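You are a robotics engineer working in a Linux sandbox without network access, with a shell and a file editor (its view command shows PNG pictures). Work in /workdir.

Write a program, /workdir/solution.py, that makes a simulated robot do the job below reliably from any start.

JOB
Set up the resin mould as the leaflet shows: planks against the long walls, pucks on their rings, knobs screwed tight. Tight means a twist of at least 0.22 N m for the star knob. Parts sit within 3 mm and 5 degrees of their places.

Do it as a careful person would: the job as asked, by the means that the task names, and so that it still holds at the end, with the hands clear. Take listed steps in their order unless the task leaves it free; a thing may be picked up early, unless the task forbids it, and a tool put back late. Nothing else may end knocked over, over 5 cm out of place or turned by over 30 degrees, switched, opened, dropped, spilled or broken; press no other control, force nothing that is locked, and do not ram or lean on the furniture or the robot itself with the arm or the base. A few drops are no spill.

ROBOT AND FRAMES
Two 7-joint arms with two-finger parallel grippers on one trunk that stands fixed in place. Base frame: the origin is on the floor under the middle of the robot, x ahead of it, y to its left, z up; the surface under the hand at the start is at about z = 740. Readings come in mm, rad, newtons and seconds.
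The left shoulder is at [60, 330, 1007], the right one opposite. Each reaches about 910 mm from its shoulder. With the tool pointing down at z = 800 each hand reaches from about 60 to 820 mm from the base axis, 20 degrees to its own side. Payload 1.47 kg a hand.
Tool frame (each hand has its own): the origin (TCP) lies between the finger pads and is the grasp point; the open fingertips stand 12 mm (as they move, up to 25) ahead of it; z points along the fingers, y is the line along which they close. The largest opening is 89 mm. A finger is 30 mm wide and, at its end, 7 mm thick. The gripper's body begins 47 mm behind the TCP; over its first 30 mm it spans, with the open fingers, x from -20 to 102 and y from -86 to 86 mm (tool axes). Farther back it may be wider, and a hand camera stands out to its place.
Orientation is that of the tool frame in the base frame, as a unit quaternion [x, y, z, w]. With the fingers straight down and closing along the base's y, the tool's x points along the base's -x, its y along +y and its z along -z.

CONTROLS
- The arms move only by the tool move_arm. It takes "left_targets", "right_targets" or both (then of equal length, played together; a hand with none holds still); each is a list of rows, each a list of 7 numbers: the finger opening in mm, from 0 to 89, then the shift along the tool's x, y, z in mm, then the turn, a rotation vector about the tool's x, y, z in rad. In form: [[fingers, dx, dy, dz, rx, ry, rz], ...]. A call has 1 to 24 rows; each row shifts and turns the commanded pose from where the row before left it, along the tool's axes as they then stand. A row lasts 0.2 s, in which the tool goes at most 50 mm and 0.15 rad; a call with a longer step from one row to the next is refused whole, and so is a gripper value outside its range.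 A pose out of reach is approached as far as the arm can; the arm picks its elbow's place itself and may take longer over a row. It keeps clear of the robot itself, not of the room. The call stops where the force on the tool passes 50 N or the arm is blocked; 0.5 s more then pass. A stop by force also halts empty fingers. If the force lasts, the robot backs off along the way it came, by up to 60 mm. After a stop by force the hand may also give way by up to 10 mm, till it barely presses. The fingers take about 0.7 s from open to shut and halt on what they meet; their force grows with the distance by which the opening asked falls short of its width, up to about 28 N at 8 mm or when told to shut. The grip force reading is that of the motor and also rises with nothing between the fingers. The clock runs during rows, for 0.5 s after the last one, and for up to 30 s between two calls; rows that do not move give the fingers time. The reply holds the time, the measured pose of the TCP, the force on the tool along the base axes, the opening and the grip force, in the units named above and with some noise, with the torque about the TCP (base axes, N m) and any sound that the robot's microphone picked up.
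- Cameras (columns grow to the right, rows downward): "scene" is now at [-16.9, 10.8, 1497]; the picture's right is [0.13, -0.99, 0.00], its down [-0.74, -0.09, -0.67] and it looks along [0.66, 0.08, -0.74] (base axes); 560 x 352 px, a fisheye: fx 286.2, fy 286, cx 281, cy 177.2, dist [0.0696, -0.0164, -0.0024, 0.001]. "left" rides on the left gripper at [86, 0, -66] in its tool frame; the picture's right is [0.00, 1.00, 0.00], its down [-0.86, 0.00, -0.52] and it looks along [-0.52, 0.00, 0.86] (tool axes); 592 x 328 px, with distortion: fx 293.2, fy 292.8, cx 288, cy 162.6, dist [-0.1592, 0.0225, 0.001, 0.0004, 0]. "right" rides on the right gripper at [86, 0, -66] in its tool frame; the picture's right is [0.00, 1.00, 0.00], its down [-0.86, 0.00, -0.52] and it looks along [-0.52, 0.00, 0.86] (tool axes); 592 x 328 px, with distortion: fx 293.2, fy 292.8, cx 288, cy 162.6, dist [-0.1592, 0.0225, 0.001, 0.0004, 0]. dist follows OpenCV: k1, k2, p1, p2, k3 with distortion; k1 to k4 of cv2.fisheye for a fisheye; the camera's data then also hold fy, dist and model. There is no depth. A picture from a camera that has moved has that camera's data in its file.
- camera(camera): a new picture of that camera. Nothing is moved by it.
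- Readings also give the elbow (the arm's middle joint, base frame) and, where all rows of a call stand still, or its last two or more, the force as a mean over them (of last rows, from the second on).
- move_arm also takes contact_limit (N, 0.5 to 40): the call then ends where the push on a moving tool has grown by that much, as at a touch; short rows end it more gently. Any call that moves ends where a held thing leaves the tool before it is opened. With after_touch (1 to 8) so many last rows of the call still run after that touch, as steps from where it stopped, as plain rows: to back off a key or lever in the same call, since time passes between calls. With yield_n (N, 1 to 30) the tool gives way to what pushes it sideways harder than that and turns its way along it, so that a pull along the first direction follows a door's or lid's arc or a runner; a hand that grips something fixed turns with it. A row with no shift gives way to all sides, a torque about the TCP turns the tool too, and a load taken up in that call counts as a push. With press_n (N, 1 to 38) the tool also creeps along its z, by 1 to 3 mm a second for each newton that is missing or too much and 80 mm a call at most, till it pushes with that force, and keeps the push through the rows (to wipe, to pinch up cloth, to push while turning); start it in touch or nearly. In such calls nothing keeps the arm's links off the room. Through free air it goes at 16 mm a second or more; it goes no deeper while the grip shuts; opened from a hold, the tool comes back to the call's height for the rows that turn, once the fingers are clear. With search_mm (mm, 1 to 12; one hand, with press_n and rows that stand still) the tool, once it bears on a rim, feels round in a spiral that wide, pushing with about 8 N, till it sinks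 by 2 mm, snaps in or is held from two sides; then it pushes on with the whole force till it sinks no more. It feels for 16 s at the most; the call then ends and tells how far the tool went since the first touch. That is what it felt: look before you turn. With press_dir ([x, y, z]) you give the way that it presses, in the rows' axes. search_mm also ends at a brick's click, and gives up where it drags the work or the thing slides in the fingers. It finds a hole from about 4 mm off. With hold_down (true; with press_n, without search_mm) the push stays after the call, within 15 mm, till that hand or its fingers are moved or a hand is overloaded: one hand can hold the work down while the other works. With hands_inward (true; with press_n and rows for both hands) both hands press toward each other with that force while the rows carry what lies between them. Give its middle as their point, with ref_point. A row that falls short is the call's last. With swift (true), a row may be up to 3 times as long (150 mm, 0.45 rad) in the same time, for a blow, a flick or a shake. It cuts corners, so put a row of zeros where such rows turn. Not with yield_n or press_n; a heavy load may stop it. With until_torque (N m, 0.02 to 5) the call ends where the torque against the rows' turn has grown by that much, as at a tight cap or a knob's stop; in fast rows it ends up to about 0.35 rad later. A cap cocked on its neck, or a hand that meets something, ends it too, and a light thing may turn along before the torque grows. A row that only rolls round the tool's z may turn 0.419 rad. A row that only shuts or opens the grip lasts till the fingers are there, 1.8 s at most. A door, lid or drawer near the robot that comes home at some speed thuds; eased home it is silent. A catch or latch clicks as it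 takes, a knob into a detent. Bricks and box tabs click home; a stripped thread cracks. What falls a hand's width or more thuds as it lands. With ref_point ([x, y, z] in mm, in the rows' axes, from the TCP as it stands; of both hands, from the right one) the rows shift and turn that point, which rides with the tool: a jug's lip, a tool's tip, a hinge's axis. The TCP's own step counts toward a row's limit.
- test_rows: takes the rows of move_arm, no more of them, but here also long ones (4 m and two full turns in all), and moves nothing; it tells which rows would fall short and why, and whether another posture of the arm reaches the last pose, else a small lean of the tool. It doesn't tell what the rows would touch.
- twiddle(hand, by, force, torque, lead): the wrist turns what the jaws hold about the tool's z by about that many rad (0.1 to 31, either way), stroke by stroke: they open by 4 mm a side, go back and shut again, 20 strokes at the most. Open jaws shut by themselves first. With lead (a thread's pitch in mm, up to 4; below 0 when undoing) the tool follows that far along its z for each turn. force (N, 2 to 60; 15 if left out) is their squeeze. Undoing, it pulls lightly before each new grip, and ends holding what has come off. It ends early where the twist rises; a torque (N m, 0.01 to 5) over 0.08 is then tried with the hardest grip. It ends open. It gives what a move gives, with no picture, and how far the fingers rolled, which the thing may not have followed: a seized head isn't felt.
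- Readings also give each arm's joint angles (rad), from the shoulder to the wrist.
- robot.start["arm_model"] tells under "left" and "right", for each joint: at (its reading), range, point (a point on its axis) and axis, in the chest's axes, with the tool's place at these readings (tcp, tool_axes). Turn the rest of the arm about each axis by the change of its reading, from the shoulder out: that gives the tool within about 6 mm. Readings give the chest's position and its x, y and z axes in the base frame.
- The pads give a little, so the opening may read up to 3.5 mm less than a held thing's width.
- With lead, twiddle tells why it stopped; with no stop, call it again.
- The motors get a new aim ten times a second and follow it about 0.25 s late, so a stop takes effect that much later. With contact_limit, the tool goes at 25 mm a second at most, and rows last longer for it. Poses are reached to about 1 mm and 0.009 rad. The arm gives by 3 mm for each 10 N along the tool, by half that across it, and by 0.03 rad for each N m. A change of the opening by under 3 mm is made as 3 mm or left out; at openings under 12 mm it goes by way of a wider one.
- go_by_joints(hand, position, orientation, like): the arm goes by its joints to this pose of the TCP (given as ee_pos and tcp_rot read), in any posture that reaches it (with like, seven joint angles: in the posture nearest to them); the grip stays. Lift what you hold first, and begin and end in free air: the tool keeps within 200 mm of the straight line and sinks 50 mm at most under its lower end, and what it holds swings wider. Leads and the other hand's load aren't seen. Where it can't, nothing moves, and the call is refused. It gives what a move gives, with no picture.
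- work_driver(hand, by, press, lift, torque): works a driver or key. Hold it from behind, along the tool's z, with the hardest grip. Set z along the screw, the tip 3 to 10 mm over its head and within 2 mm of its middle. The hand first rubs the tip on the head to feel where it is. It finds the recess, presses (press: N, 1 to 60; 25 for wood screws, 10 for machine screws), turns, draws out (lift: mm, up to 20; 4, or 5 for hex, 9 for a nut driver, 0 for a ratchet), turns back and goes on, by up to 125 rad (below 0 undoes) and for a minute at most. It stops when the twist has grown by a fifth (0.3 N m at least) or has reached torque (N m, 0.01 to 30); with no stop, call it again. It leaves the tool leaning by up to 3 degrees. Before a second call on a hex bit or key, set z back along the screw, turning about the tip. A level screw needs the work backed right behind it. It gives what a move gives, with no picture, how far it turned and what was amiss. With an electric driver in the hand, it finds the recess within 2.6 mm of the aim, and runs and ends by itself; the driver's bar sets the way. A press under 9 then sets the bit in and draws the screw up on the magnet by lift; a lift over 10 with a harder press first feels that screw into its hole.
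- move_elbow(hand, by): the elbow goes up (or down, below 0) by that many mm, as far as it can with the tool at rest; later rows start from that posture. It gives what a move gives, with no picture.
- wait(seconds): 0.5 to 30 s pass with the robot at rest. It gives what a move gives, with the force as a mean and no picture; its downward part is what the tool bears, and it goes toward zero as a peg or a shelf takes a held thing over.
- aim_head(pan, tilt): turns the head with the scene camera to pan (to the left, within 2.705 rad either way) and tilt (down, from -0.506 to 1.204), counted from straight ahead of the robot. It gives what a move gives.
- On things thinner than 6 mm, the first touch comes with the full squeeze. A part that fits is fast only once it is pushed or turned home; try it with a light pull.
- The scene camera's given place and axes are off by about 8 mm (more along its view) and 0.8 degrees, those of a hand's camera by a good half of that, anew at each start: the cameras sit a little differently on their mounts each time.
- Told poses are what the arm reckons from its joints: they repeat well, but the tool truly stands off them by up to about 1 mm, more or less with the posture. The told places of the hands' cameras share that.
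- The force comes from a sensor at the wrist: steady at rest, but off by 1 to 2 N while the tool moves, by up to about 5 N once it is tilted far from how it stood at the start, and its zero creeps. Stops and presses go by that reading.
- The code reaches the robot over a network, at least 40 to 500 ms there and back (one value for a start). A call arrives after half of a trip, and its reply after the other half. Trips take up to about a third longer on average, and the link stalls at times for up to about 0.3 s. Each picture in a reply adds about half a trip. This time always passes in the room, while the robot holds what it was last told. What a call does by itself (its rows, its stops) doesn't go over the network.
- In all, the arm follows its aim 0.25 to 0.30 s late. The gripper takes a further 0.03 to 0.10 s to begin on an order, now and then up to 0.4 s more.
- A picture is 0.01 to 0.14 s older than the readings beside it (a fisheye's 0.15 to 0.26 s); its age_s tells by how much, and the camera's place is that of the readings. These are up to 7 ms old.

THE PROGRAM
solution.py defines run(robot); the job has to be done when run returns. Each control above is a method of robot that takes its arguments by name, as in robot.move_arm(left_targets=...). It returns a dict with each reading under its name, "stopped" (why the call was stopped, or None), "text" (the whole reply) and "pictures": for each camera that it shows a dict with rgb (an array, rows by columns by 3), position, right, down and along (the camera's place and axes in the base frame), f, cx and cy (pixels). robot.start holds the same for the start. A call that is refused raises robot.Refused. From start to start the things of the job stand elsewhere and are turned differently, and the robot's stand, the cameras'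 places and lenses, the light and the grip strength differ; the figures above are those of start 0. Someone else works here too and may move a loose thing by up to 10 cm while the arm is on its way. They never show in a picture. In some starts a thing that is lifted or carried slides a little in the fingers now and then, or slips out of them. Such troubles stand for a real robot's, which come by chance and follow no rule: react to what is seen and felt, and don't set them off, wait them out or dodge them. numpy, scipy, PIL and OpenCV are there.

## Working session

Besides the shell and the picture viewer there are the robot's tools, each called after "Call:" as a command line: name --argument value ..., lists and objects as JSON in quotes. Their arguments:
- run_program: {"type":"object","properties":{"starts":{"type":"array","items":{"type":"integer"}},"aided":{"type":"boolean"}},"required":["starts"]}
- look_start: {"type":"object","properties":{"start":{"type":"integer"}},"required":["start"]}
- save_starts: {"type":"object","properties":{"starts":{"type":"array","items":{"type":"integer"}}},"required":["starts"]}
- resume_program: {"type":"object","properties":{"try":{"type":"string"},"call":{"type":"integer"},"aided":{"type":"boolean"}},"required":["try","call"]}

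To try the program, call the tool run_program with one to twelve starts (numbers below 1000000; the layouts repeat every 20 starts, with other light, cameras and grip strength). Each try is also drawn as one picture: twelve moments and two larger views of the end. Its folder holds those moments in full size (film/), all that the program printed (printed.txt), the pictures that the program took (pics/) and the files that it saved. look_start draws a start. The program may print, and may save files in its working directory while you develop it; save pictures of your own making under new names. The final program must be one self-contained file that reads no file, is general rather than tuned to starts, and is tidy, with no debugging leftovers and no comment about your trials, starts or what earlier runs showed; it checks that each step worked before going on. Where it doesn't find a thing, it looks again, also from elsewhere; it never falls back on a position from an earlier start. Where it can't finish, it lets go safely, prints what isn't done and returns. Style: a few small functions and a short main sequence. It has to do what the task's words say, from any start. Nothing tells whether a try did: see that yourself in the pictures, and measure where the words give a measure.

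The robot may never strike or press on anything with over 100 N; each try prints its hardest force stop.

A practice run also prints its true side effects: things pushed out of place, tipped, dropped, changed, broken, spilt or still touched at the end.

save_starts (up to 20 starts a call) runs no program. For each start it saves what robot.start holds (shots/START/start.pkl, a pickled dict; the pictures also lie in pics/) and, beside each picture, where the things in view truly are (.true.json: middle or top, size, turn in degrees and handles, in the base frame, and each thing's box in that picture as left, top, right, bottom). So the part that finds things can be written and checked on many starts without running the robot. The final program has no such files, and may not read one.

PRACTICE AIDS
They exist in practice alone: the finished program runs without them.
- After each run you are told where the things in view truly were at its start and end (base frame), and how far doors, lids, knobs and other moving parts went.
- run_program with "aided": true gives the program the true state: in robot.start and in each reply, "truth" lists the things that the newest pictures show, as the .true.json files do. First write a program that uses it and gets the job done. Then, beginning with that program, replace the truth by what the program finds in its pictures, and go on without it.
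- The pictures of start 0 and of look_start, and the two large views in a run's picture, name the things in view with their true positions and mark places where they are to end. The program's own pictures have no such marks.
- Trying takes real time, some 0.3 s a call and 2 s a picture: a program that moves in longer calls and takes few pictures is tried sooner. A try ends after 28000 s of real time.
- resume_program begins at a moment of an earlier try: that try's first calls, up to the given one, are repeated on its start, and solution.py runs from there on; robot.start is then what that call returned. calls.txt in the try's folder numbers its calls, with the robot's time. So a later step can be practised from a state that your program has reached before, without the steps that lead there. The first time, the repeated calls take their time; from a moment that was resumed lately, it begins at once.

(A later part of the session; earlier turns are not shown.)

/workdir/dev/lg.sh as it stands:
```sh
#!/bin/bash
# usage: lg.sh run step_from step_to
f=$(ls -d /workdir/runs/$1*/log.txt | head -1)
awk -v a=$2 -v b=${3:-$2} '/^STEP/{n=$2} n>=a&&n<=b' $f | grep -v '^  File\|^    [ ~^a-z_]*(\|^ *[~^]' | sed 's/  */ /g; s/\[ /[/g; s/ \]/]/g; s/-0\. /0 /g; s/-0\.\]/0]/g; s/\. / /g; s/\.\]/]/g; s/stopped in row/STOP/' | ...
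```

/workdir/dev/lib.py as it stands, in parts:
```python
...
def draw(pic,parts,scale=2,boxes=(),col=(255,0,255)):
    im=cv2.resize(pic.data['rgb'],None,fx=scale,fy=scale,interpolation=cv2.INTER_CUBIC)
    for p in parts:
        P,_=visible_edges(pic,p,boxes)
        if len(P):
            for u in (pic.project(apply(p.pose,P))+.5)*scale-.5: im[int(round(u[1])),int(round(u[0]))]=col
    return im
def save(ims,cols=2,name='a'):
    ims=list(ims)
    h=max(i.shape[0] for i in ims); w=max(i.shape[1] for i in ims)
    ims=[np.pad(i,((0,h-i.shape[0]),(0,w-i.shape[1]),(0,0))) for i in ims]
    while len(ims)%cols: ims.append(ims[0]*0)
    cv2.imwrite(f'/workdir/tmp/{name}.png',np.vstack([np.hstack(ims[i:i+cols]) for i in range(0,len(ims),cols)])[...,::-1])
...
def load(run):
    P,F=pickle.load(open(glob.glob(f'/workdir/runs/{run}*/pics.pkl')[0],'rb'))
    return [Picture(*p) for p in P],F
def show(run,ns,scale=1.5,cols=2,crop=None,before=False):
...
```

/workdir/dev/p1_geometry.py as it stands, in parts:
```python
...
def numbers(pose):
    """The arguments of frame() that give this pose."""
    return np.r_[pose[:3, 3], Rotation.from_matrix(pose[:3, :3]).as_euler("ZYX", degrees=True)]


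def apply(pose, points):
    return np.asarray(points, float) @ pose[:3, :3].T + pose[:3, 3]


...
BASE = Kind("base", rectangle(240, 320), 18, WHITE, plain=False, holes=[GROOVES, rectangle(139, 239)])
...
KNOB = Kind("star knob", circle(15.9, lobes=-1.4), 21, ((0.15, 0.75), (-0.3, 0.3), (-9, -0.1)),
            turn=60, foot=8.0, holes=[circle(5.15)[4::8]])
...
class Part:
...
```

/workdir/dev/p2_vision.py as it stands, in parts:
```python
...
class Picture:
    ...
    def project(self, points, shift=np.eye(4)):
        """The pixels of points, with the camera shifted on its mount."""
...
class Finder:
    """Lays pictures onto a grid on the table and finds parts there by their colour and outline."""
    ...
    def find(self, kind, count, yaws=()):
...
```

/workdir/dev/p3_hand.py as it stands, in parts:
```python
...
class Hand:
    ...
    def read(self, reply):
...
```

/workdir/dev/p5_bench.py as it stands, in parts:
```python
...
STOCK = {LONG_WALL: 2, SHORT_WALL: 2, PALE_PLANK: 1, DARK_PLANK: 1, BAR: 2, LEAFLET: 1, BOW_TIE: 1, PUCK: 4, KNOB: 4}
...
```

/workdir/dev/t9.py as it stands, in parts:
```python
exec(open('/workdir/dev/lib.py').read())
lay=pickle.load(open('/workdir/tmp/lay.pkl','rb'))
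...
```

View /workdir/runs/020_start2/film.png

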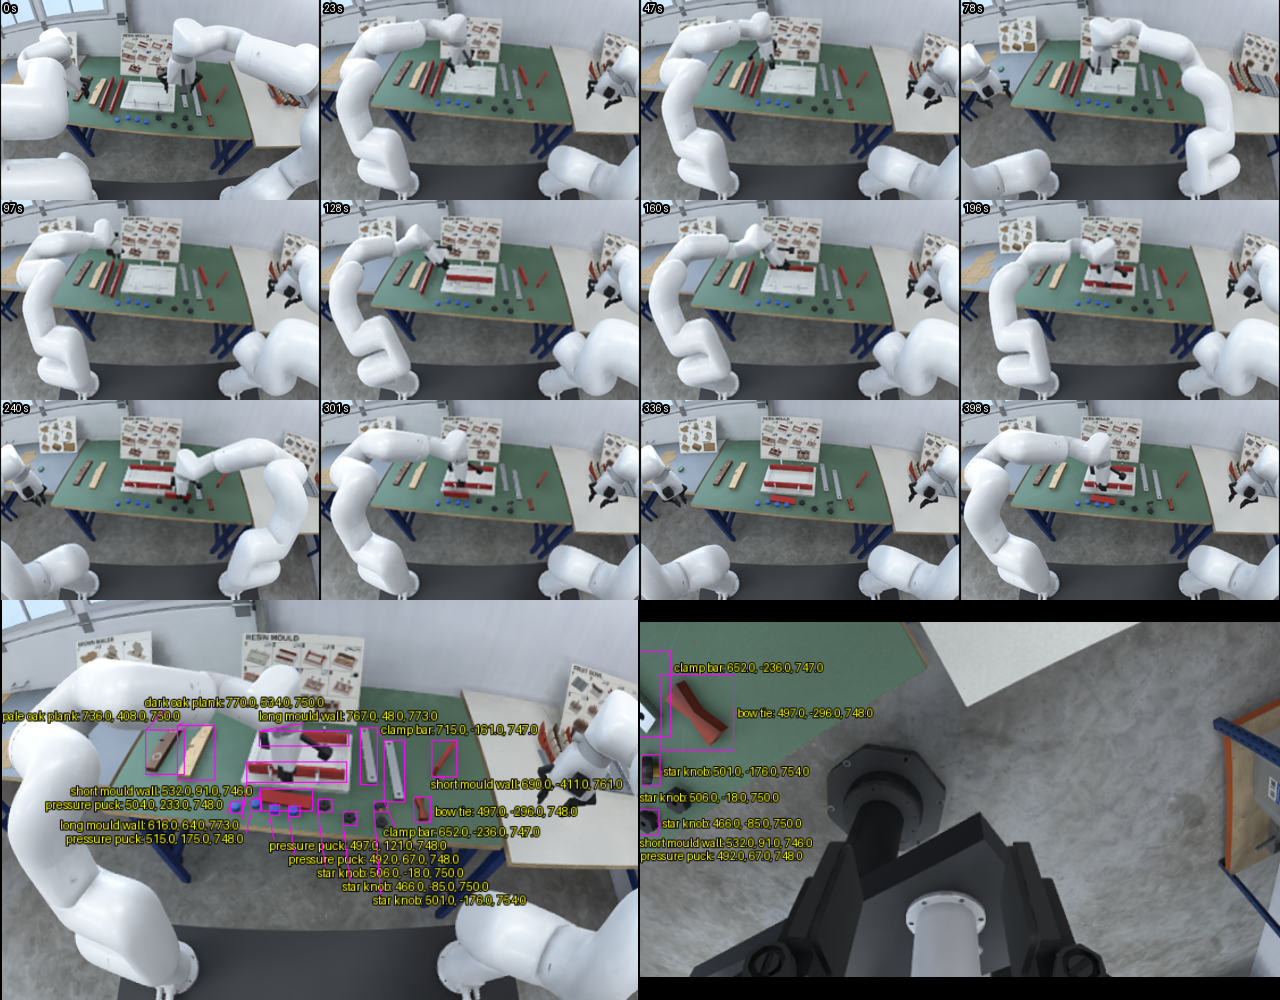

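```bash
cd /workdir; dev/lg.sh 020_start2 3 3 | head -52 | cut -c1-140; grep -n "star knob" runs/020_start2/log.txt | head -5; python3 - <<'E'
import pickle
T=pickle.load(open('/workdir/runs/020_start2/truth.pkl','rb')); last=None
for n,t in T:
    k=sorted((round(x['centre'][1]),round(x['centre'][0]),x['tilt']) for x in t if 'knob' in x['name'])
    if len(k)>=3 and k!=last: print(n,k); last=k
E
```

```text
STEP 3 short wall [0 126] call 121 base [691 56.5 -6]
 122 l 18 [-397.5 424.4 260 41 0 0] err [-0.2 1.1 -0.4 0.2 0 -0.4] F [-0.4 0.4 0.3] T [-5 -7 -2] w 18.3 
TRUE long mould wall [616.0, 64.0, 773.0] -96.0 tilt 0 rel [-75 0 33]
 way right cost 2.5 grasp [8 0 36.9 0 0 0] goal [-140 -180 0 -90 0 0] slack 51 51 False
 126 r 12 [70.1 -334 133.9 13.1 0 0] err [-0.9 -0.6 -1.4 -0.1 0 -0.3] F [-0.3 0.2 -0.4] T [-2 -5 1] w 23.5 
 align 26 clamp bar [-2.6 -0.3 0 0.6 0 0] 0.9 
 align 26 short wall [-1.6 0.5 0 -0.5 0 0] 0.91 
identify [('short wall', 0.95)]
 way right cost 2.5 grasp [8 0 36.9 0 0 0] goal [-140 -180 0 -90 0 0] slack 53 51 False
 129 r 1 [68.4 -333.9 133.9 12.5 0 0] err [-0.1 0.6 -0.3 0.4 0 0.2] F [-0.3 0.1 -0.2] T [-2 -6 1] w 23.5 
 130 r 2 [68.4 -333.9 86.2 12.5 0 0] err [-0.4 -0.3 -0.3 0 0 0.2] F [-0.4 0.4 0.4] T [-5 -7 2] w 23.5 
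 131 r 10 [68.4 -333.9 36.9 12.5 0 0] err [-0.1 -0.3 0.2 0 0.1 -0.3] F [-0.4 0.1 0] T [0 -6 1] w 23.5 
 132 r 1 [68.3 -334.2 37.1 12.5 0.1 -0.3] err [-0.1 -0.1 -0.2 0 0 0] F [-0.5 -0.2 0.2] T [-2 -8 1] w 11.9 
 133 r 5 [68.1 -334 133.9 12.5 0.1 0] err [0.2 -0.2 0.4 -0.1 -0.3 0.2] F [-0.1 0.1 -1.3] T [-1 -1 1] w 11.9 
 134 r 14 [-140 -187.7 133.9 -90 0.1 0] err [0.9 -0.1 1.2 -0.2 -0.1 -0.2] F [0 0.1 -0.8] T [-3 -1 2] w 11.9 
 135 r 4 [-140 -187.7 56.9 -90 0.1 0] err [0.3 1.2 0.1 0.1 -0.1 0.2] F [-0.2 -0.2 1.7] T [-12 -10 3] w 11.9 
 136 r 10 [-140 -187.7 32.9 -90 0.1 0] err [-1 0.4 23.5 0.1 -0.2 0.2] F [-0.3 0.1 -0.8] T [-1 -3 1] w 11.9 STOP 3 (right h 
 137 r 1 [-141 -187.3 56.4 -89.9 -0.1 0.2] err [0.8 0.3 0.4 0 0 0] F [-0.2 0 -0.5] T [0 -4 2] w 18.3 
 138 r 4 [-140 -187.7 133.9 -90 0.1 0] err [0 -0.3 0.7 0.1 0.3 -0.3] F [0 0 -0.2] T [0 0 1] w 18.3 
 way left cost 1.3 grasp [8 0 36.9 0 0 0] goal [0 126 12 0 0 0] slack 69 49 True
 139 r 12 [-289 -609.9 260 -29 0 0] err [-0.5 0.4 0.4 0 -0.1 -0.1] F [-0.3 0.2 0] T [-2 -5 1] w 18.3 
 140 l 18 [-140 -188 133.9 -90 0 0] err [0.4 -0.1 0.5 0.3 0.1 -0.2] F [-0.4 0.6 0.3] T [-8 -7 -2] w 23.5 
 align 27 clamp bar [0 -0.6 0 -0.1 0 0] 1.0 
 align 27 star knob [-1 3.1 0 -2 0 0] 0.91 
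 align 27 star knob [1 1.1 0 -20.2 0 0] 0.92 
 align 27 short wall [2.3 9.5 0 -0.3 0 0] 0.2 
 align 27 short wall [-0.2 14.8 0 3 0 0] 0.42 
 align 27 lying short wall [2.3 -1 0 -0.6 0 0] 0.99 
identify [('short wall', -0.03), ('short wall', -0.04), ('lying short wall', 0.99)]
 way right cost 14.7 grasp [-45 0 25.7 0 0 0] goal [-136.8 -184.8 60 115.1 0 0] slack 48 64 True
 143 l 18 [-397.5 424.4 260 41 0 0] err [3.7 1.6 -1.8 -0.4 0.1 -0.2] F [-0.4 0.4 0.3] T [-4 -5 -2] w 23.5 [-0.6 -0.5 0 2.4 0 1.2 0]
 144 r 20 [-117.8 -225.6 122.7 115.1 0 0] err [0.6 0 -0.4 -0.3 -0.1 0.1] F [-0.3 -0.1 -0.4] T [1 -5 2] w 53.1 
 align 28 clamp bar [-1 1 0 0.1 0 0] 0.92 
 align 28 clamp bar [6.5 -0.6 0 0.9 0 0] 0.88 
 align 28 star knob [0 0 0 0 0 0] 0.0 
 align 28 star knob [0 0 0 0 0 0] 0.0 
 align 28 lying short wall [-0.7 0.1 0 -0.1 0 0] 1.0 
identify [('lying short wall', 0.97)]
 way right cost 5.1 grasp [-45 0 25.7 0 0 0] goal [-136.6 -185.5 60 114.9 0 0] slack 48 64 True
 147 r 1 [-117.6 -226.3 122.7 114.9 0 0] err [0.3 -0.2 0.2 0 -0.2 0] F [-0.2 0 -0.4] T [-1 -4 1] w 48.4 
 148 r 2 [-117.6 -226.3 45.2 114.9 0 0] err [-1.2 -0.9 -1.4 -0.2 -0.1 0.4] F [-0.6 0.2 -0.8] T [-4 -9 2] w 48.1 
 149 r 4 [-117.6 -226.3 25.7 114.9 0 0] err [1.1 0.7 1.5 0 0.5 -0.3] F [0.1 0.5 -0.1] T [-7 0 2] w 48.4 
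 150 r 1 [-116.5 -225.7 27.2 114.9 0.5 -0.3] err [0.1 -0.4 -0.2 0 0 0] F [-0.4 0.1 -0.4] T [-3 -5 3] w 42.0 
 151 r 5 [-117.5 -226.6 124 114.9 0.5 0] err [-0.1 -0.3 0 0 0 0.1] F [-0.3 0.3 -1.5] T [-8 -7 1] w 42.0 
 152 r 20 [-287 -101.8 144.8 6.3 0.3 45] err [0.1 0.1 0.1 0.3 0.2 0.2] F [-0.1 0.6 -0.4] T [-9 1 0] w 42.0 
 align 29 lying short wall [-0.2 -0.3 0.2 0 0 0.1] 0.77 
 align 29 lying short wall [-0.1 2.5 3.6 0.1 -0.4 -0.1] 0.88 
 155 l 11 [-212 39 248.9 6.2 0 -44.7] err [1 -0.8 -1 0.1 0 0.2] F [-0.8 0.1 0.2] T [3 -5 3] w 33.6 
 156 l 6 [-203.6 -38 170.8 6.2 0 -44.7] err [0.5 0.5 0.1 0 0 0.1] F [-0.4 0.7 -0.1] T [-5 -3 2] w 33.6 
 157 l 9 [-200.5 -65.9 142.4 6.2 0 -44.7] err [-0.7 -0.2 0.4 0.1 0 0.1] F [-0.5 0.1 0.1] T [2 -4 3] w 33.6 
 158 l 1 [-201.2 -66.1 142.8 6.3 0 -44.7] err [-0.2 0.2 -0.3 -0.2 -0.2 0] F [-0.4 1 0] T [-5 -10 -5] w 11.9 
 159 r 1 [-286.9 -102 145.2 6.6 0.4 45.2] err [-0.3 -0.1 -0.3 0 0.1 0] F [-0.4 0.3 0.5] T [-8 -6 -3] w 53.1 
131:   align 27 star knob [-1.   3.1 -0.  -2.   0.  -0. ] 0.91 
132:   align 27 star knob [  1.    1.1  -0.  -20.2   0.   -0. ] 0.92 
142:   align 28 star knob [ 0.  0.  0. -0.  0.  0.] 0.0 
143:   align 28 star knob [-0.  0.  0. -0.  0.  0.] 0.0 
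172:   align 30 star knob [-0.  0.  0. -0.  0.  0.] 0.0 
1 [(-153, 514, 0), (-85, 466, 0), (-1, 517, 0)]
27 [(-165, 510, 49), (-85, 466, 0), (-1, 517, 0)]
29 [(-176, 501, 49), (-85, 466, 0), (-1, 517, 0)]
31 [(-176, 501, 49), (-85, 466, 0), (-18, 506, 0)]
```

```bash
cd /workdir; python3 - <<'E'
exec(open('dev/lib.py').read())
S=pickle.load(open('runs/020_start2/states.pkl','rb'))
for k in S:
    print(k,[(n[:6],*numbers(p)[:2].round()) for n,p in S[k][5] if 'knob' in n])
P,F=load('020_start2')
print([i for i,p in enumerate(P) if p.hand is None])
table,base=S[3][1],Part(BASE,S[2][2])
for i in (0,13,25):
    f=Finder([P[i]],table,[base]); L=[p for k,c in STOCK.items() for p in f.find(k,c)]
    print(i,[(numbers(p.pose)[:2].round(),round(p.score,2)) for p in L if p.kind is KNOB])
save([draw(P[25],L,4)[500:1100,500:1800]],1)
E
```

```text
1 [('star k', np.float64(460.0), np.float64(-161.0)), ('star k', np.float64(478.0), np.float64(-74.0)), ('star k', np.float64(532.0), np.float64(10.0)), ('star k', np.float64(529.0), np.float64(-143.0))]
2 [('star k', np.float64(451.0), np.float64(-173.0)), ('star k', np.float64(523.0), np.float64(703.0)), ('star k', np.float64(469.0), np.float64(-86.0)), ('star k', np.float64(520.0), np.float64(-2.0))]
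3 [('star k', np.float64(451.0), np.float64(-173.0)), ('star k', np.float64(538.0), np.float64(703.0)), ('star k', np.float64(469.0), np.float64(-86.0)), ('star k', np.float64(508.0), np.float64(-17.0))]
[0, 13, 20, 25, 31, 33, 35, 37, 39]
0 [(array([ 460., -161.]), np.float64(0.77)), (array([478., -74.]), np.float64(0.66)), (array([532.,  10.]), np.float64(0.56)), (array([ 529., -143.]), np.float64(0.54))]
13 [(array([ 451., -173.]), np.float64(0.79)), (array([541., 703.]), np.float64(0.73)), (array([469., -86.]), np.float64(0.63)), (array([520.,  -2.]), np.float64(0.63))]
25 [(array([ 451., -173.]), np.float64(0.78)), (array([538., 703.]), np.float64(0.73)), (array([469., -86.]), np.float64(0.62)), (array([517.,  -2.]), np.float64(0.58))]
```

View /workdir/tmp/a.png

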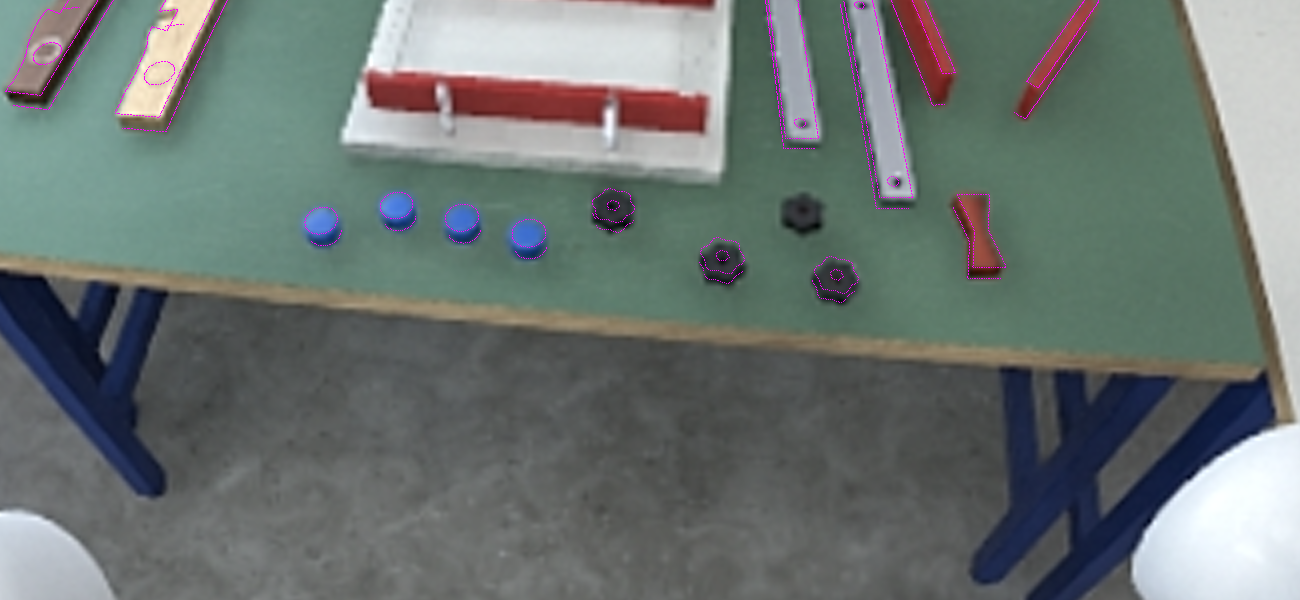

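```bash
cd /workdir; dev/lg.sh 020_start2 3 3 | sed -n '53,80p' | cut -c1-130; dev/lg.sh 020_start9 14 14 | grep "align\|way\|TROUBLE\|ident" | head -24;  dev/lg.sh 020_start15 14 14 | head -40 | cut -c1-130; dev/lg.sh 020_start15 2 2 | grep "base\|^STEP"
```

```text
 160 r 7 [-276.6 -186.6 229.5 6.7 0.5 45.2] err [-0.6 -0.2 0.2 -0.1 -0.2 0] F [-0.4 0.6 0.5] T [-10 -6 -3] w 53.1 
 161 r 11 [-289 -609.9 260 -29 0 0] err [-0.7 0.3 0.9 0 0.1 -0.1] F [-0.1 0 -0.3] T [-1 -2 1] w 53.1 
 162 l 15 [-140 16.2 135.1 -90 -0.1 0] err [0.1 0.2 0 0 -0.2 -0.2] F [-0.4 0.4 0.5] T [-8 -4 -1] w 11.9 
 163 l 4 [-140 16.2 58.1 -90 -0.1 0] err [0.4 -0.2 -0.4 0.1 -0.2 0.2] F [-0.7 0.6 0.6] T [-10 -8 -2] w 11.9 
 164 l 10 [-140 16.2 34.1 -90 -0.1 0] err [0.5 -0.1 3.9 0.1 0 0.2] F [-0.4 0.4 0.9] T [-8 -7 -1] w 11.9 STOP 10 (left h 
 165 l 1 [-139.5 16.1 38 -89.9 -0.1 0.2] err [0 0 0 0 0 0] F [-0.7 0.8 0.6] T [-10 -9 -1] w 18.3 
 166 l 5 [-140 16.2 135.1 -90 -0.1 0] err [-0.4 -0.7 -0.3 0.1 -0.2 -0.1] F [-0.5 0.6 -0.1] T [-6 -5 -1] w 18.3 
 way left cost 5.1 grasp [8 0 36.9 0 0 0] goal [0 126 12 0 0 0] slack 55 49 True
 167 l 1 [-140 52 133.9 -90 0 0] err [0.6 0.7 0.7 0 0.3 -0.2] F [-1 0.2 0.3] T [-2 -13 -1] w 18.3 
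 align 30 puck [0.6 0.9 0 -9.9 0 0] 1.0 
 align 30 puck [1.3 0.1 0 -6.1 0 0] 1.0 
 align 30 puck [0.7 3 0 -4.9 0 0] 1.0 
 align 30 star knob [0 0 0 0 0 0] 0.0 
 align 30 short wall [-0.3 0.9 0 0.1 0 0] 0.98 
identify [('short wall', 0.98)]
 way left cost 5.3 grasp [21.9 0 49.1 0 -10 0] goal [0 126 12 0 0 0] slack 50 62 True
 170 l 2 [-139.1 38.4 146.1 -89.9 -10 0] err [-0.4 -0.3 1 -0.2 0 0.5] F [-0.8 0.9 0.8] T [-10 -11 1] w 24.4 
 171 l 2 [-139.1 38.4 98.4 -89.9 -10 0] err [0.3 0 -0.1 0.3 -0.1 -0.3] F [-0.2 0.4 0.5] T [-5 -3 -1] w 24.4 
 172 l 10 [-139.1 38.4 49.1 -89.9 -10 0] err [-0.1 0.3 -0.3 -0.2 -0.1 0.2] F [-0.6 1.1 0.3] T [-14 -7 0] w 24.4 
 173 l 1 [-139.1 38.6 48.8 -90.1 -10.1 0.2] err [-0.1 0 -0.1 0 0.1 0.1] F [-0.6 1 0.7] T [-11 -6 1] w 11.9 
 174 l 5 [-139.1 38.6 145.7 -89.9 -10 0] err [0.3 0.2 0.4 0 -0.1 -0.1] F [-0.5 0.9 0.3] T [-11 -7 0] w 0.0 STOP 5 (left ha 
TROUBLE the short wall slipped out
 175 r 1 [-289.7 -609.6 260.9 -29 0.1 -0.1] err [0 0.1 0 0 0 0] F [0 0.4 -0.4] T [-5 0 1] w 53.1 
LOST at [557.1 109.5 886.1 -95.9 -10.1 -0.1]
 176 l 1 [-138.7 38.8 146.1 -89.9 -10.1 -0.1] err [0.1 0 0 -0.2 -0.1 -0.1] F [-0.5 0.9 0.6] T [-10 -7 0] w 0.0 
STEP 3 short wall [0 126] call 176 base [691 56.5 -6]
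 177 l 18 [-397.5 424.4 260 41 0 0] err [-0.9 -0.8 0.7 0.1 -0.1 -0.3] F [-0.1 0.5 0.4] T [-6 -2 -2] w 0.0 
TRUE short mould wall [532.0, 91.0, 746.0] 78.0 tilt 90 rel [-162 18 6]
 way left cost 2.4 grasp [-7.5 0 34.2 0 -20 0] goal [105 68 69 -20 0 0] slack 36 51 True
 align 74 star knob [6.1 -5.4 0 -0.4 0 0] 0.5 
 align 74 star knob [5.7 -1.6 0 -27.7 0 0] 0.41 
identify [('star knob', 0.08), ('star knob', 0.21)]
TROUBLE the star knob is not where it was seen
 way left cost 3.9 grasp [-7.5 0 34.2 0 -20 0] goal [105 68 69 -20 0 0] slack 72 51 True
 align 76 star knob [-1.3 -1 0 -19.2 0 0] 0.8 
 align 76 star knob [-1.2 1.1 0 2.5 0 0] 0.74 
identify [('star knob', 0.85)]
 way left cost 3.9 grasp [-7.5 0 34.2 0 -20 0] goal [105 68 69 -20 0 0] slack 69 51 True
 align 77 star knob [-0.1 -0.1 0.1 0 0 0] 0.45 
 align 77 star knob [0.1 -0.1 4.4 0 0 0] 0.44 
TROUBLE the star knob is not in the fingers as it should be
 way left cost 3.9 grasp [-7.5 0 34.2 0 -20 0] goal [105 68 69 -20 0 0] slack 72 51 True
 align 79 star knob [-1.2 -1.1 0 -20.3 0 0] 0.76 
 align 79 star knob [-1.2 1.1 0 2.2 0 0] 0.78 
identify [('star knob', 0.87)]
 way left cost 3.9 grasp [-7.5 0 34.2 0 -20 0] goal [105 68 69 -20 0 0] slack 69 51 True
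 align 80 star knob [-0.1 -0.1 0.1 0 0 0] 0.43 
 align 80 star knob [0.1 -0.1 4.5 0 0.3 0] 0.42 
TROUBLE the star knob is not in the fingers as it should be
 way left cost 3.3 grasp [-7.5 0 34.2 0 -20 0] goal [105 68 69 -20 0 0] slack 63 51 True
 align 82 star knob [-2.8 0.9 0 -15.4 0 0] 0.74 
 align 82 star knob [-2.4 2.3 0 19.1 0 0] 0.7 
STEP 14 star knob [105 68] call 494 base [691.2 5.8 -6]
 495 r 16 [-294.5 -559.5 260 -29 0 0] err [1.1 -1.5 1 0.3 0.4 0.2] F [-0.4 0.2 0.1] T [-6 -8 0] w 34.8 
TRUE clamp bar [684.0, -62.0, 802.0] -6.0 tilt 0 rel [0 -68 62]
 way left cost 8.3 grasp [-12.3 0 34.8 0 -30 0] goal [105 68 69 -20 0 0] slack 73 28 True
 498 l 16 [-240.8 -109.2 131.8 51 -30 0] err [-1.5 0.2 -1.5 -0.2 0 0.1] F [0.3 -0.3 -0.2] T [9 1 2] w 43.5 
 align 89 star knob [-2.1 0.1 0 21.3 0 0] 0.75 
 align 89 star knob [-0.2 2.5 0 27.9 0 0] 0.49 
 align 89 star knob [-2.2 0 0 0 0 0] 0.56 
identify [('star knob', 0.66), ('star knob', 0.75)]
 way left cost 8.8 grasp [-12.3 0 34.8 0 -30 0] goal [105 68 69 -20 0 0] slack 82 28 True
 502 l 38 [-224 -94.1 131.8 -159 -30 0] err [0.4 0.5 -0.8 0.3 -0.2 -0.2] F [-0.1 0.3 -0.4] T [-2 3 2] w 43.5 
 align 90 star knob [0.3 -0.4 0 0.2 0 0] 0.82 
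 align 90 star knob [1 -0.7 0 -6.7 0 0] 0.67 
 align 90 star knob [4 -1.2 0 -6.8 0 0] 0.65 
identify [('star knob', 0.78), ('star knob', 0.76)]
 way left cost 8.7 grasp [-12.3 0 34.8 0 -30 0] goal [105 68 69 -20 0 0] slack 92 28 True
 506 l 42 [-237.6 -110.6 131.8 74.2 -30 0] err [0.6 -0.6 -0.8 -0.1 -0.2 -0.1] F [0.1 -0.5 -0.4] T [14 -1 2] w 43.5 
 align 91 star knob [-0.2 0.4 0 0.4 0 0] 0.81 
 align 91 star knob [-0.8 0.5 0 4.5 0 0] 0.45 
 align 91 star knob [1.2 -1.1 0 -6.7 0 0] 0.62 
identify [('star knob', 0.68), ('star knob', 0.75)]
 way left cost 8.7 grasp [-12.3 0 34.8 0 -30 0] goal [105 68 69 -20 0 0] slack 92 28 True
 509 l 1 [-238 -110.7 131.8 74.2 -30 0] err [-0.3 0 0.1 -0.4 0.2 0.3] F [0.3 -0.2 -0.2] T [9 1 3] w 43.5 
 510 l 2 [-238 -110.7 63.8 74.2 -30 0] err [0.6 0.7 0 0.2 -0.3 -0.1] F [0.4 -0.3 -0.4] T [13 2 4] w 43.5 
 511 l 6 [-238 -110.7 34.8 74.2 -30 0] err [-0.1 0.4 0.2 -0.1 0.3 0.3] F [0.3 -0.2 -0.2] T [10 0 3] w 43.5 
 512 l 1 [-238.1 -110.3 35 74.1 -29.7 0.3] err [0.1 -1.4 0.3 0 0 -0.2] F [0.3 0.3 2.2] T [14 0 2] w 31.9 
 513 l 5 [-238.3 -111.6 132.3 74.2 -29.8 0] err [-0.7 0 -1.8 0.1 -0.3 0.1] F [0.3 0.1 -1.1] T [10 0 2] w 31.9 
 514 l 13 [92.6 72.5 146.3 -20 -29.8 0] err [0 0.8 0 0 0.1 0.1] F [0.6 -0.1 -0.4] T [0 9 -7] w 31.9 
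 align 92 star knob [-0.7 -0.5 0.1 0 0 0.1] 0.41 
 align 92 star knob [0.7 0.1 8.4 0 1.6 -0.1] 0.71 
 align 92 base [-0.6 0.4 0 0 0 0] 0.89 
 517 l 2 [91.1 72.9 116.5 -20 -31.4 0.1] err [-0.2 0.6 -0.1 0.1 0.1 0.1] F [0.2 -0.3 -0.6] T [0 1 -5] w 31.9 
 518 l 4 [91.1 72.9 106.5 -20 -31.4 0.1] err [0.8 -0.1 3.8 -0.4 -0.1 -0.1] F [0.8 -0.1 0.7] T [16 0 -3] w 31.9 STOP 4 (left ha 
 519 l 17 [91.1 72.9 109.1 -20.4 -31.5 0] err [0.7 -0.1 1.2 0.3 -0.3 -0.1] F [2.8 1 1.5] T [3 -5 1] w 31.9 
 520 l 2 [91.1 72.9 106.5 -20 -31.4 0.1] err [0.7 -0.1 3.8 0 -0.3 -0.1] F [3.9 -0.3 0.3] T [-1 1 -3] w 31.9 STOP 2 (left ha 
 521 l 17 [91.1 72.9 109.1 -20 -31.7 -0.1] err [-0.5 0.2 1.2 0.2 0.2 0.1] F [3 1.3 1.8] T [-7 -4 0] w 31.9 
 522 l 2 [91.1 72.9 106.5 -20 -31.4 0.1] err [-0.5 0.2 3.8 0.2 -0.2 0] F [1.4 0.4 0.9] T [0 -1 -4] w 31.9 STOP 2 (left ha 
 523 l 17 [91.1 72.9 109.1 -19.8 -31.5 0.1] err [-0.5 0.3 1.2 -0.4 0 0] F [-0.5 1.3 2.4] T [1 2 1] w 31.9 
 524 l 2 [91.1 72.9 106.5 -20 -31.4 0.1] err [-0.5 0.3 3.8 0 -0.1 0.1] F [0.7 0.1 1] T [1 -1 -2] w 31.9 STOP 2 (left ha 
TROUBLE the star knob doesn't go in
STEP 2 long wall [-76 0] call 83 base [691.5 6.2 -6]
 align 23 base [-0.9 0.3 0 -0.1 0 0] 0.86 
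TROUBLE the base is not where it was
STEP 2 long wall [-76 0] call 108 base [691.5 6.2 -6]
 align 27 base [-0.8 0 0 -0.2 0 0] 0.86 
TROUBLE the base is not where it was
STEP 2 long wall [-76 0] call 132 base [691.5 6.2 -6]
 align 31 base [-0.9 0.6 0 -0.2 0 0] 0.85 
TROUBLE the base is not where it was
STEP 2 long wall [-76 0] call 156 base [691.5 6.2 -6]
 align 35 base [-0.8 0 0 -0.2 0 0] 0.84 
 align 36 base [-0.5 0.2 0 0.1 0 0] 0.85 
```

```bash
cd /workdir; python3 - <<'E'
exec(open('dev/lib.py').read())
ims=[]
for run,ns in (('020_start9',[74,77]),('020_start15',[90,92,23,89])):
    show(run,ns,1.0,1); a=cv2.imread('tmp/a.png')[...,::-1]; ims+=[a[i*328:(i+1)*328] for i in range(len(ns))]
save(ims,2)
P,F=load('020_start9'); Q,G=load('020_start15')
def z(P,F,n,k,c):
    f=[f for f in F if f[0]==n and f[1]=='star knob'][k]
    p=Part(KNOB,f[3]); u=P[n].project(apply(p.pose,[(0,0,14)]))[0].astype(int)
    im=draw(P[n],[p],4,f[5]); return (255*(im[max(0,u[1]*4-200):u[1]*4+200,u[0]*4-200:u[0]*4+200]/255)**0.6).astype(np.uint8)
save([z(P,F,77,0,0),z(Q,G,92,0,0),z(Q,G,92,1,0),z(Q,G,89,2,0),z(Q,G,90,1,0),z(P,F,76,1,0)],3,'b')
E
```

```text
(no output)
```

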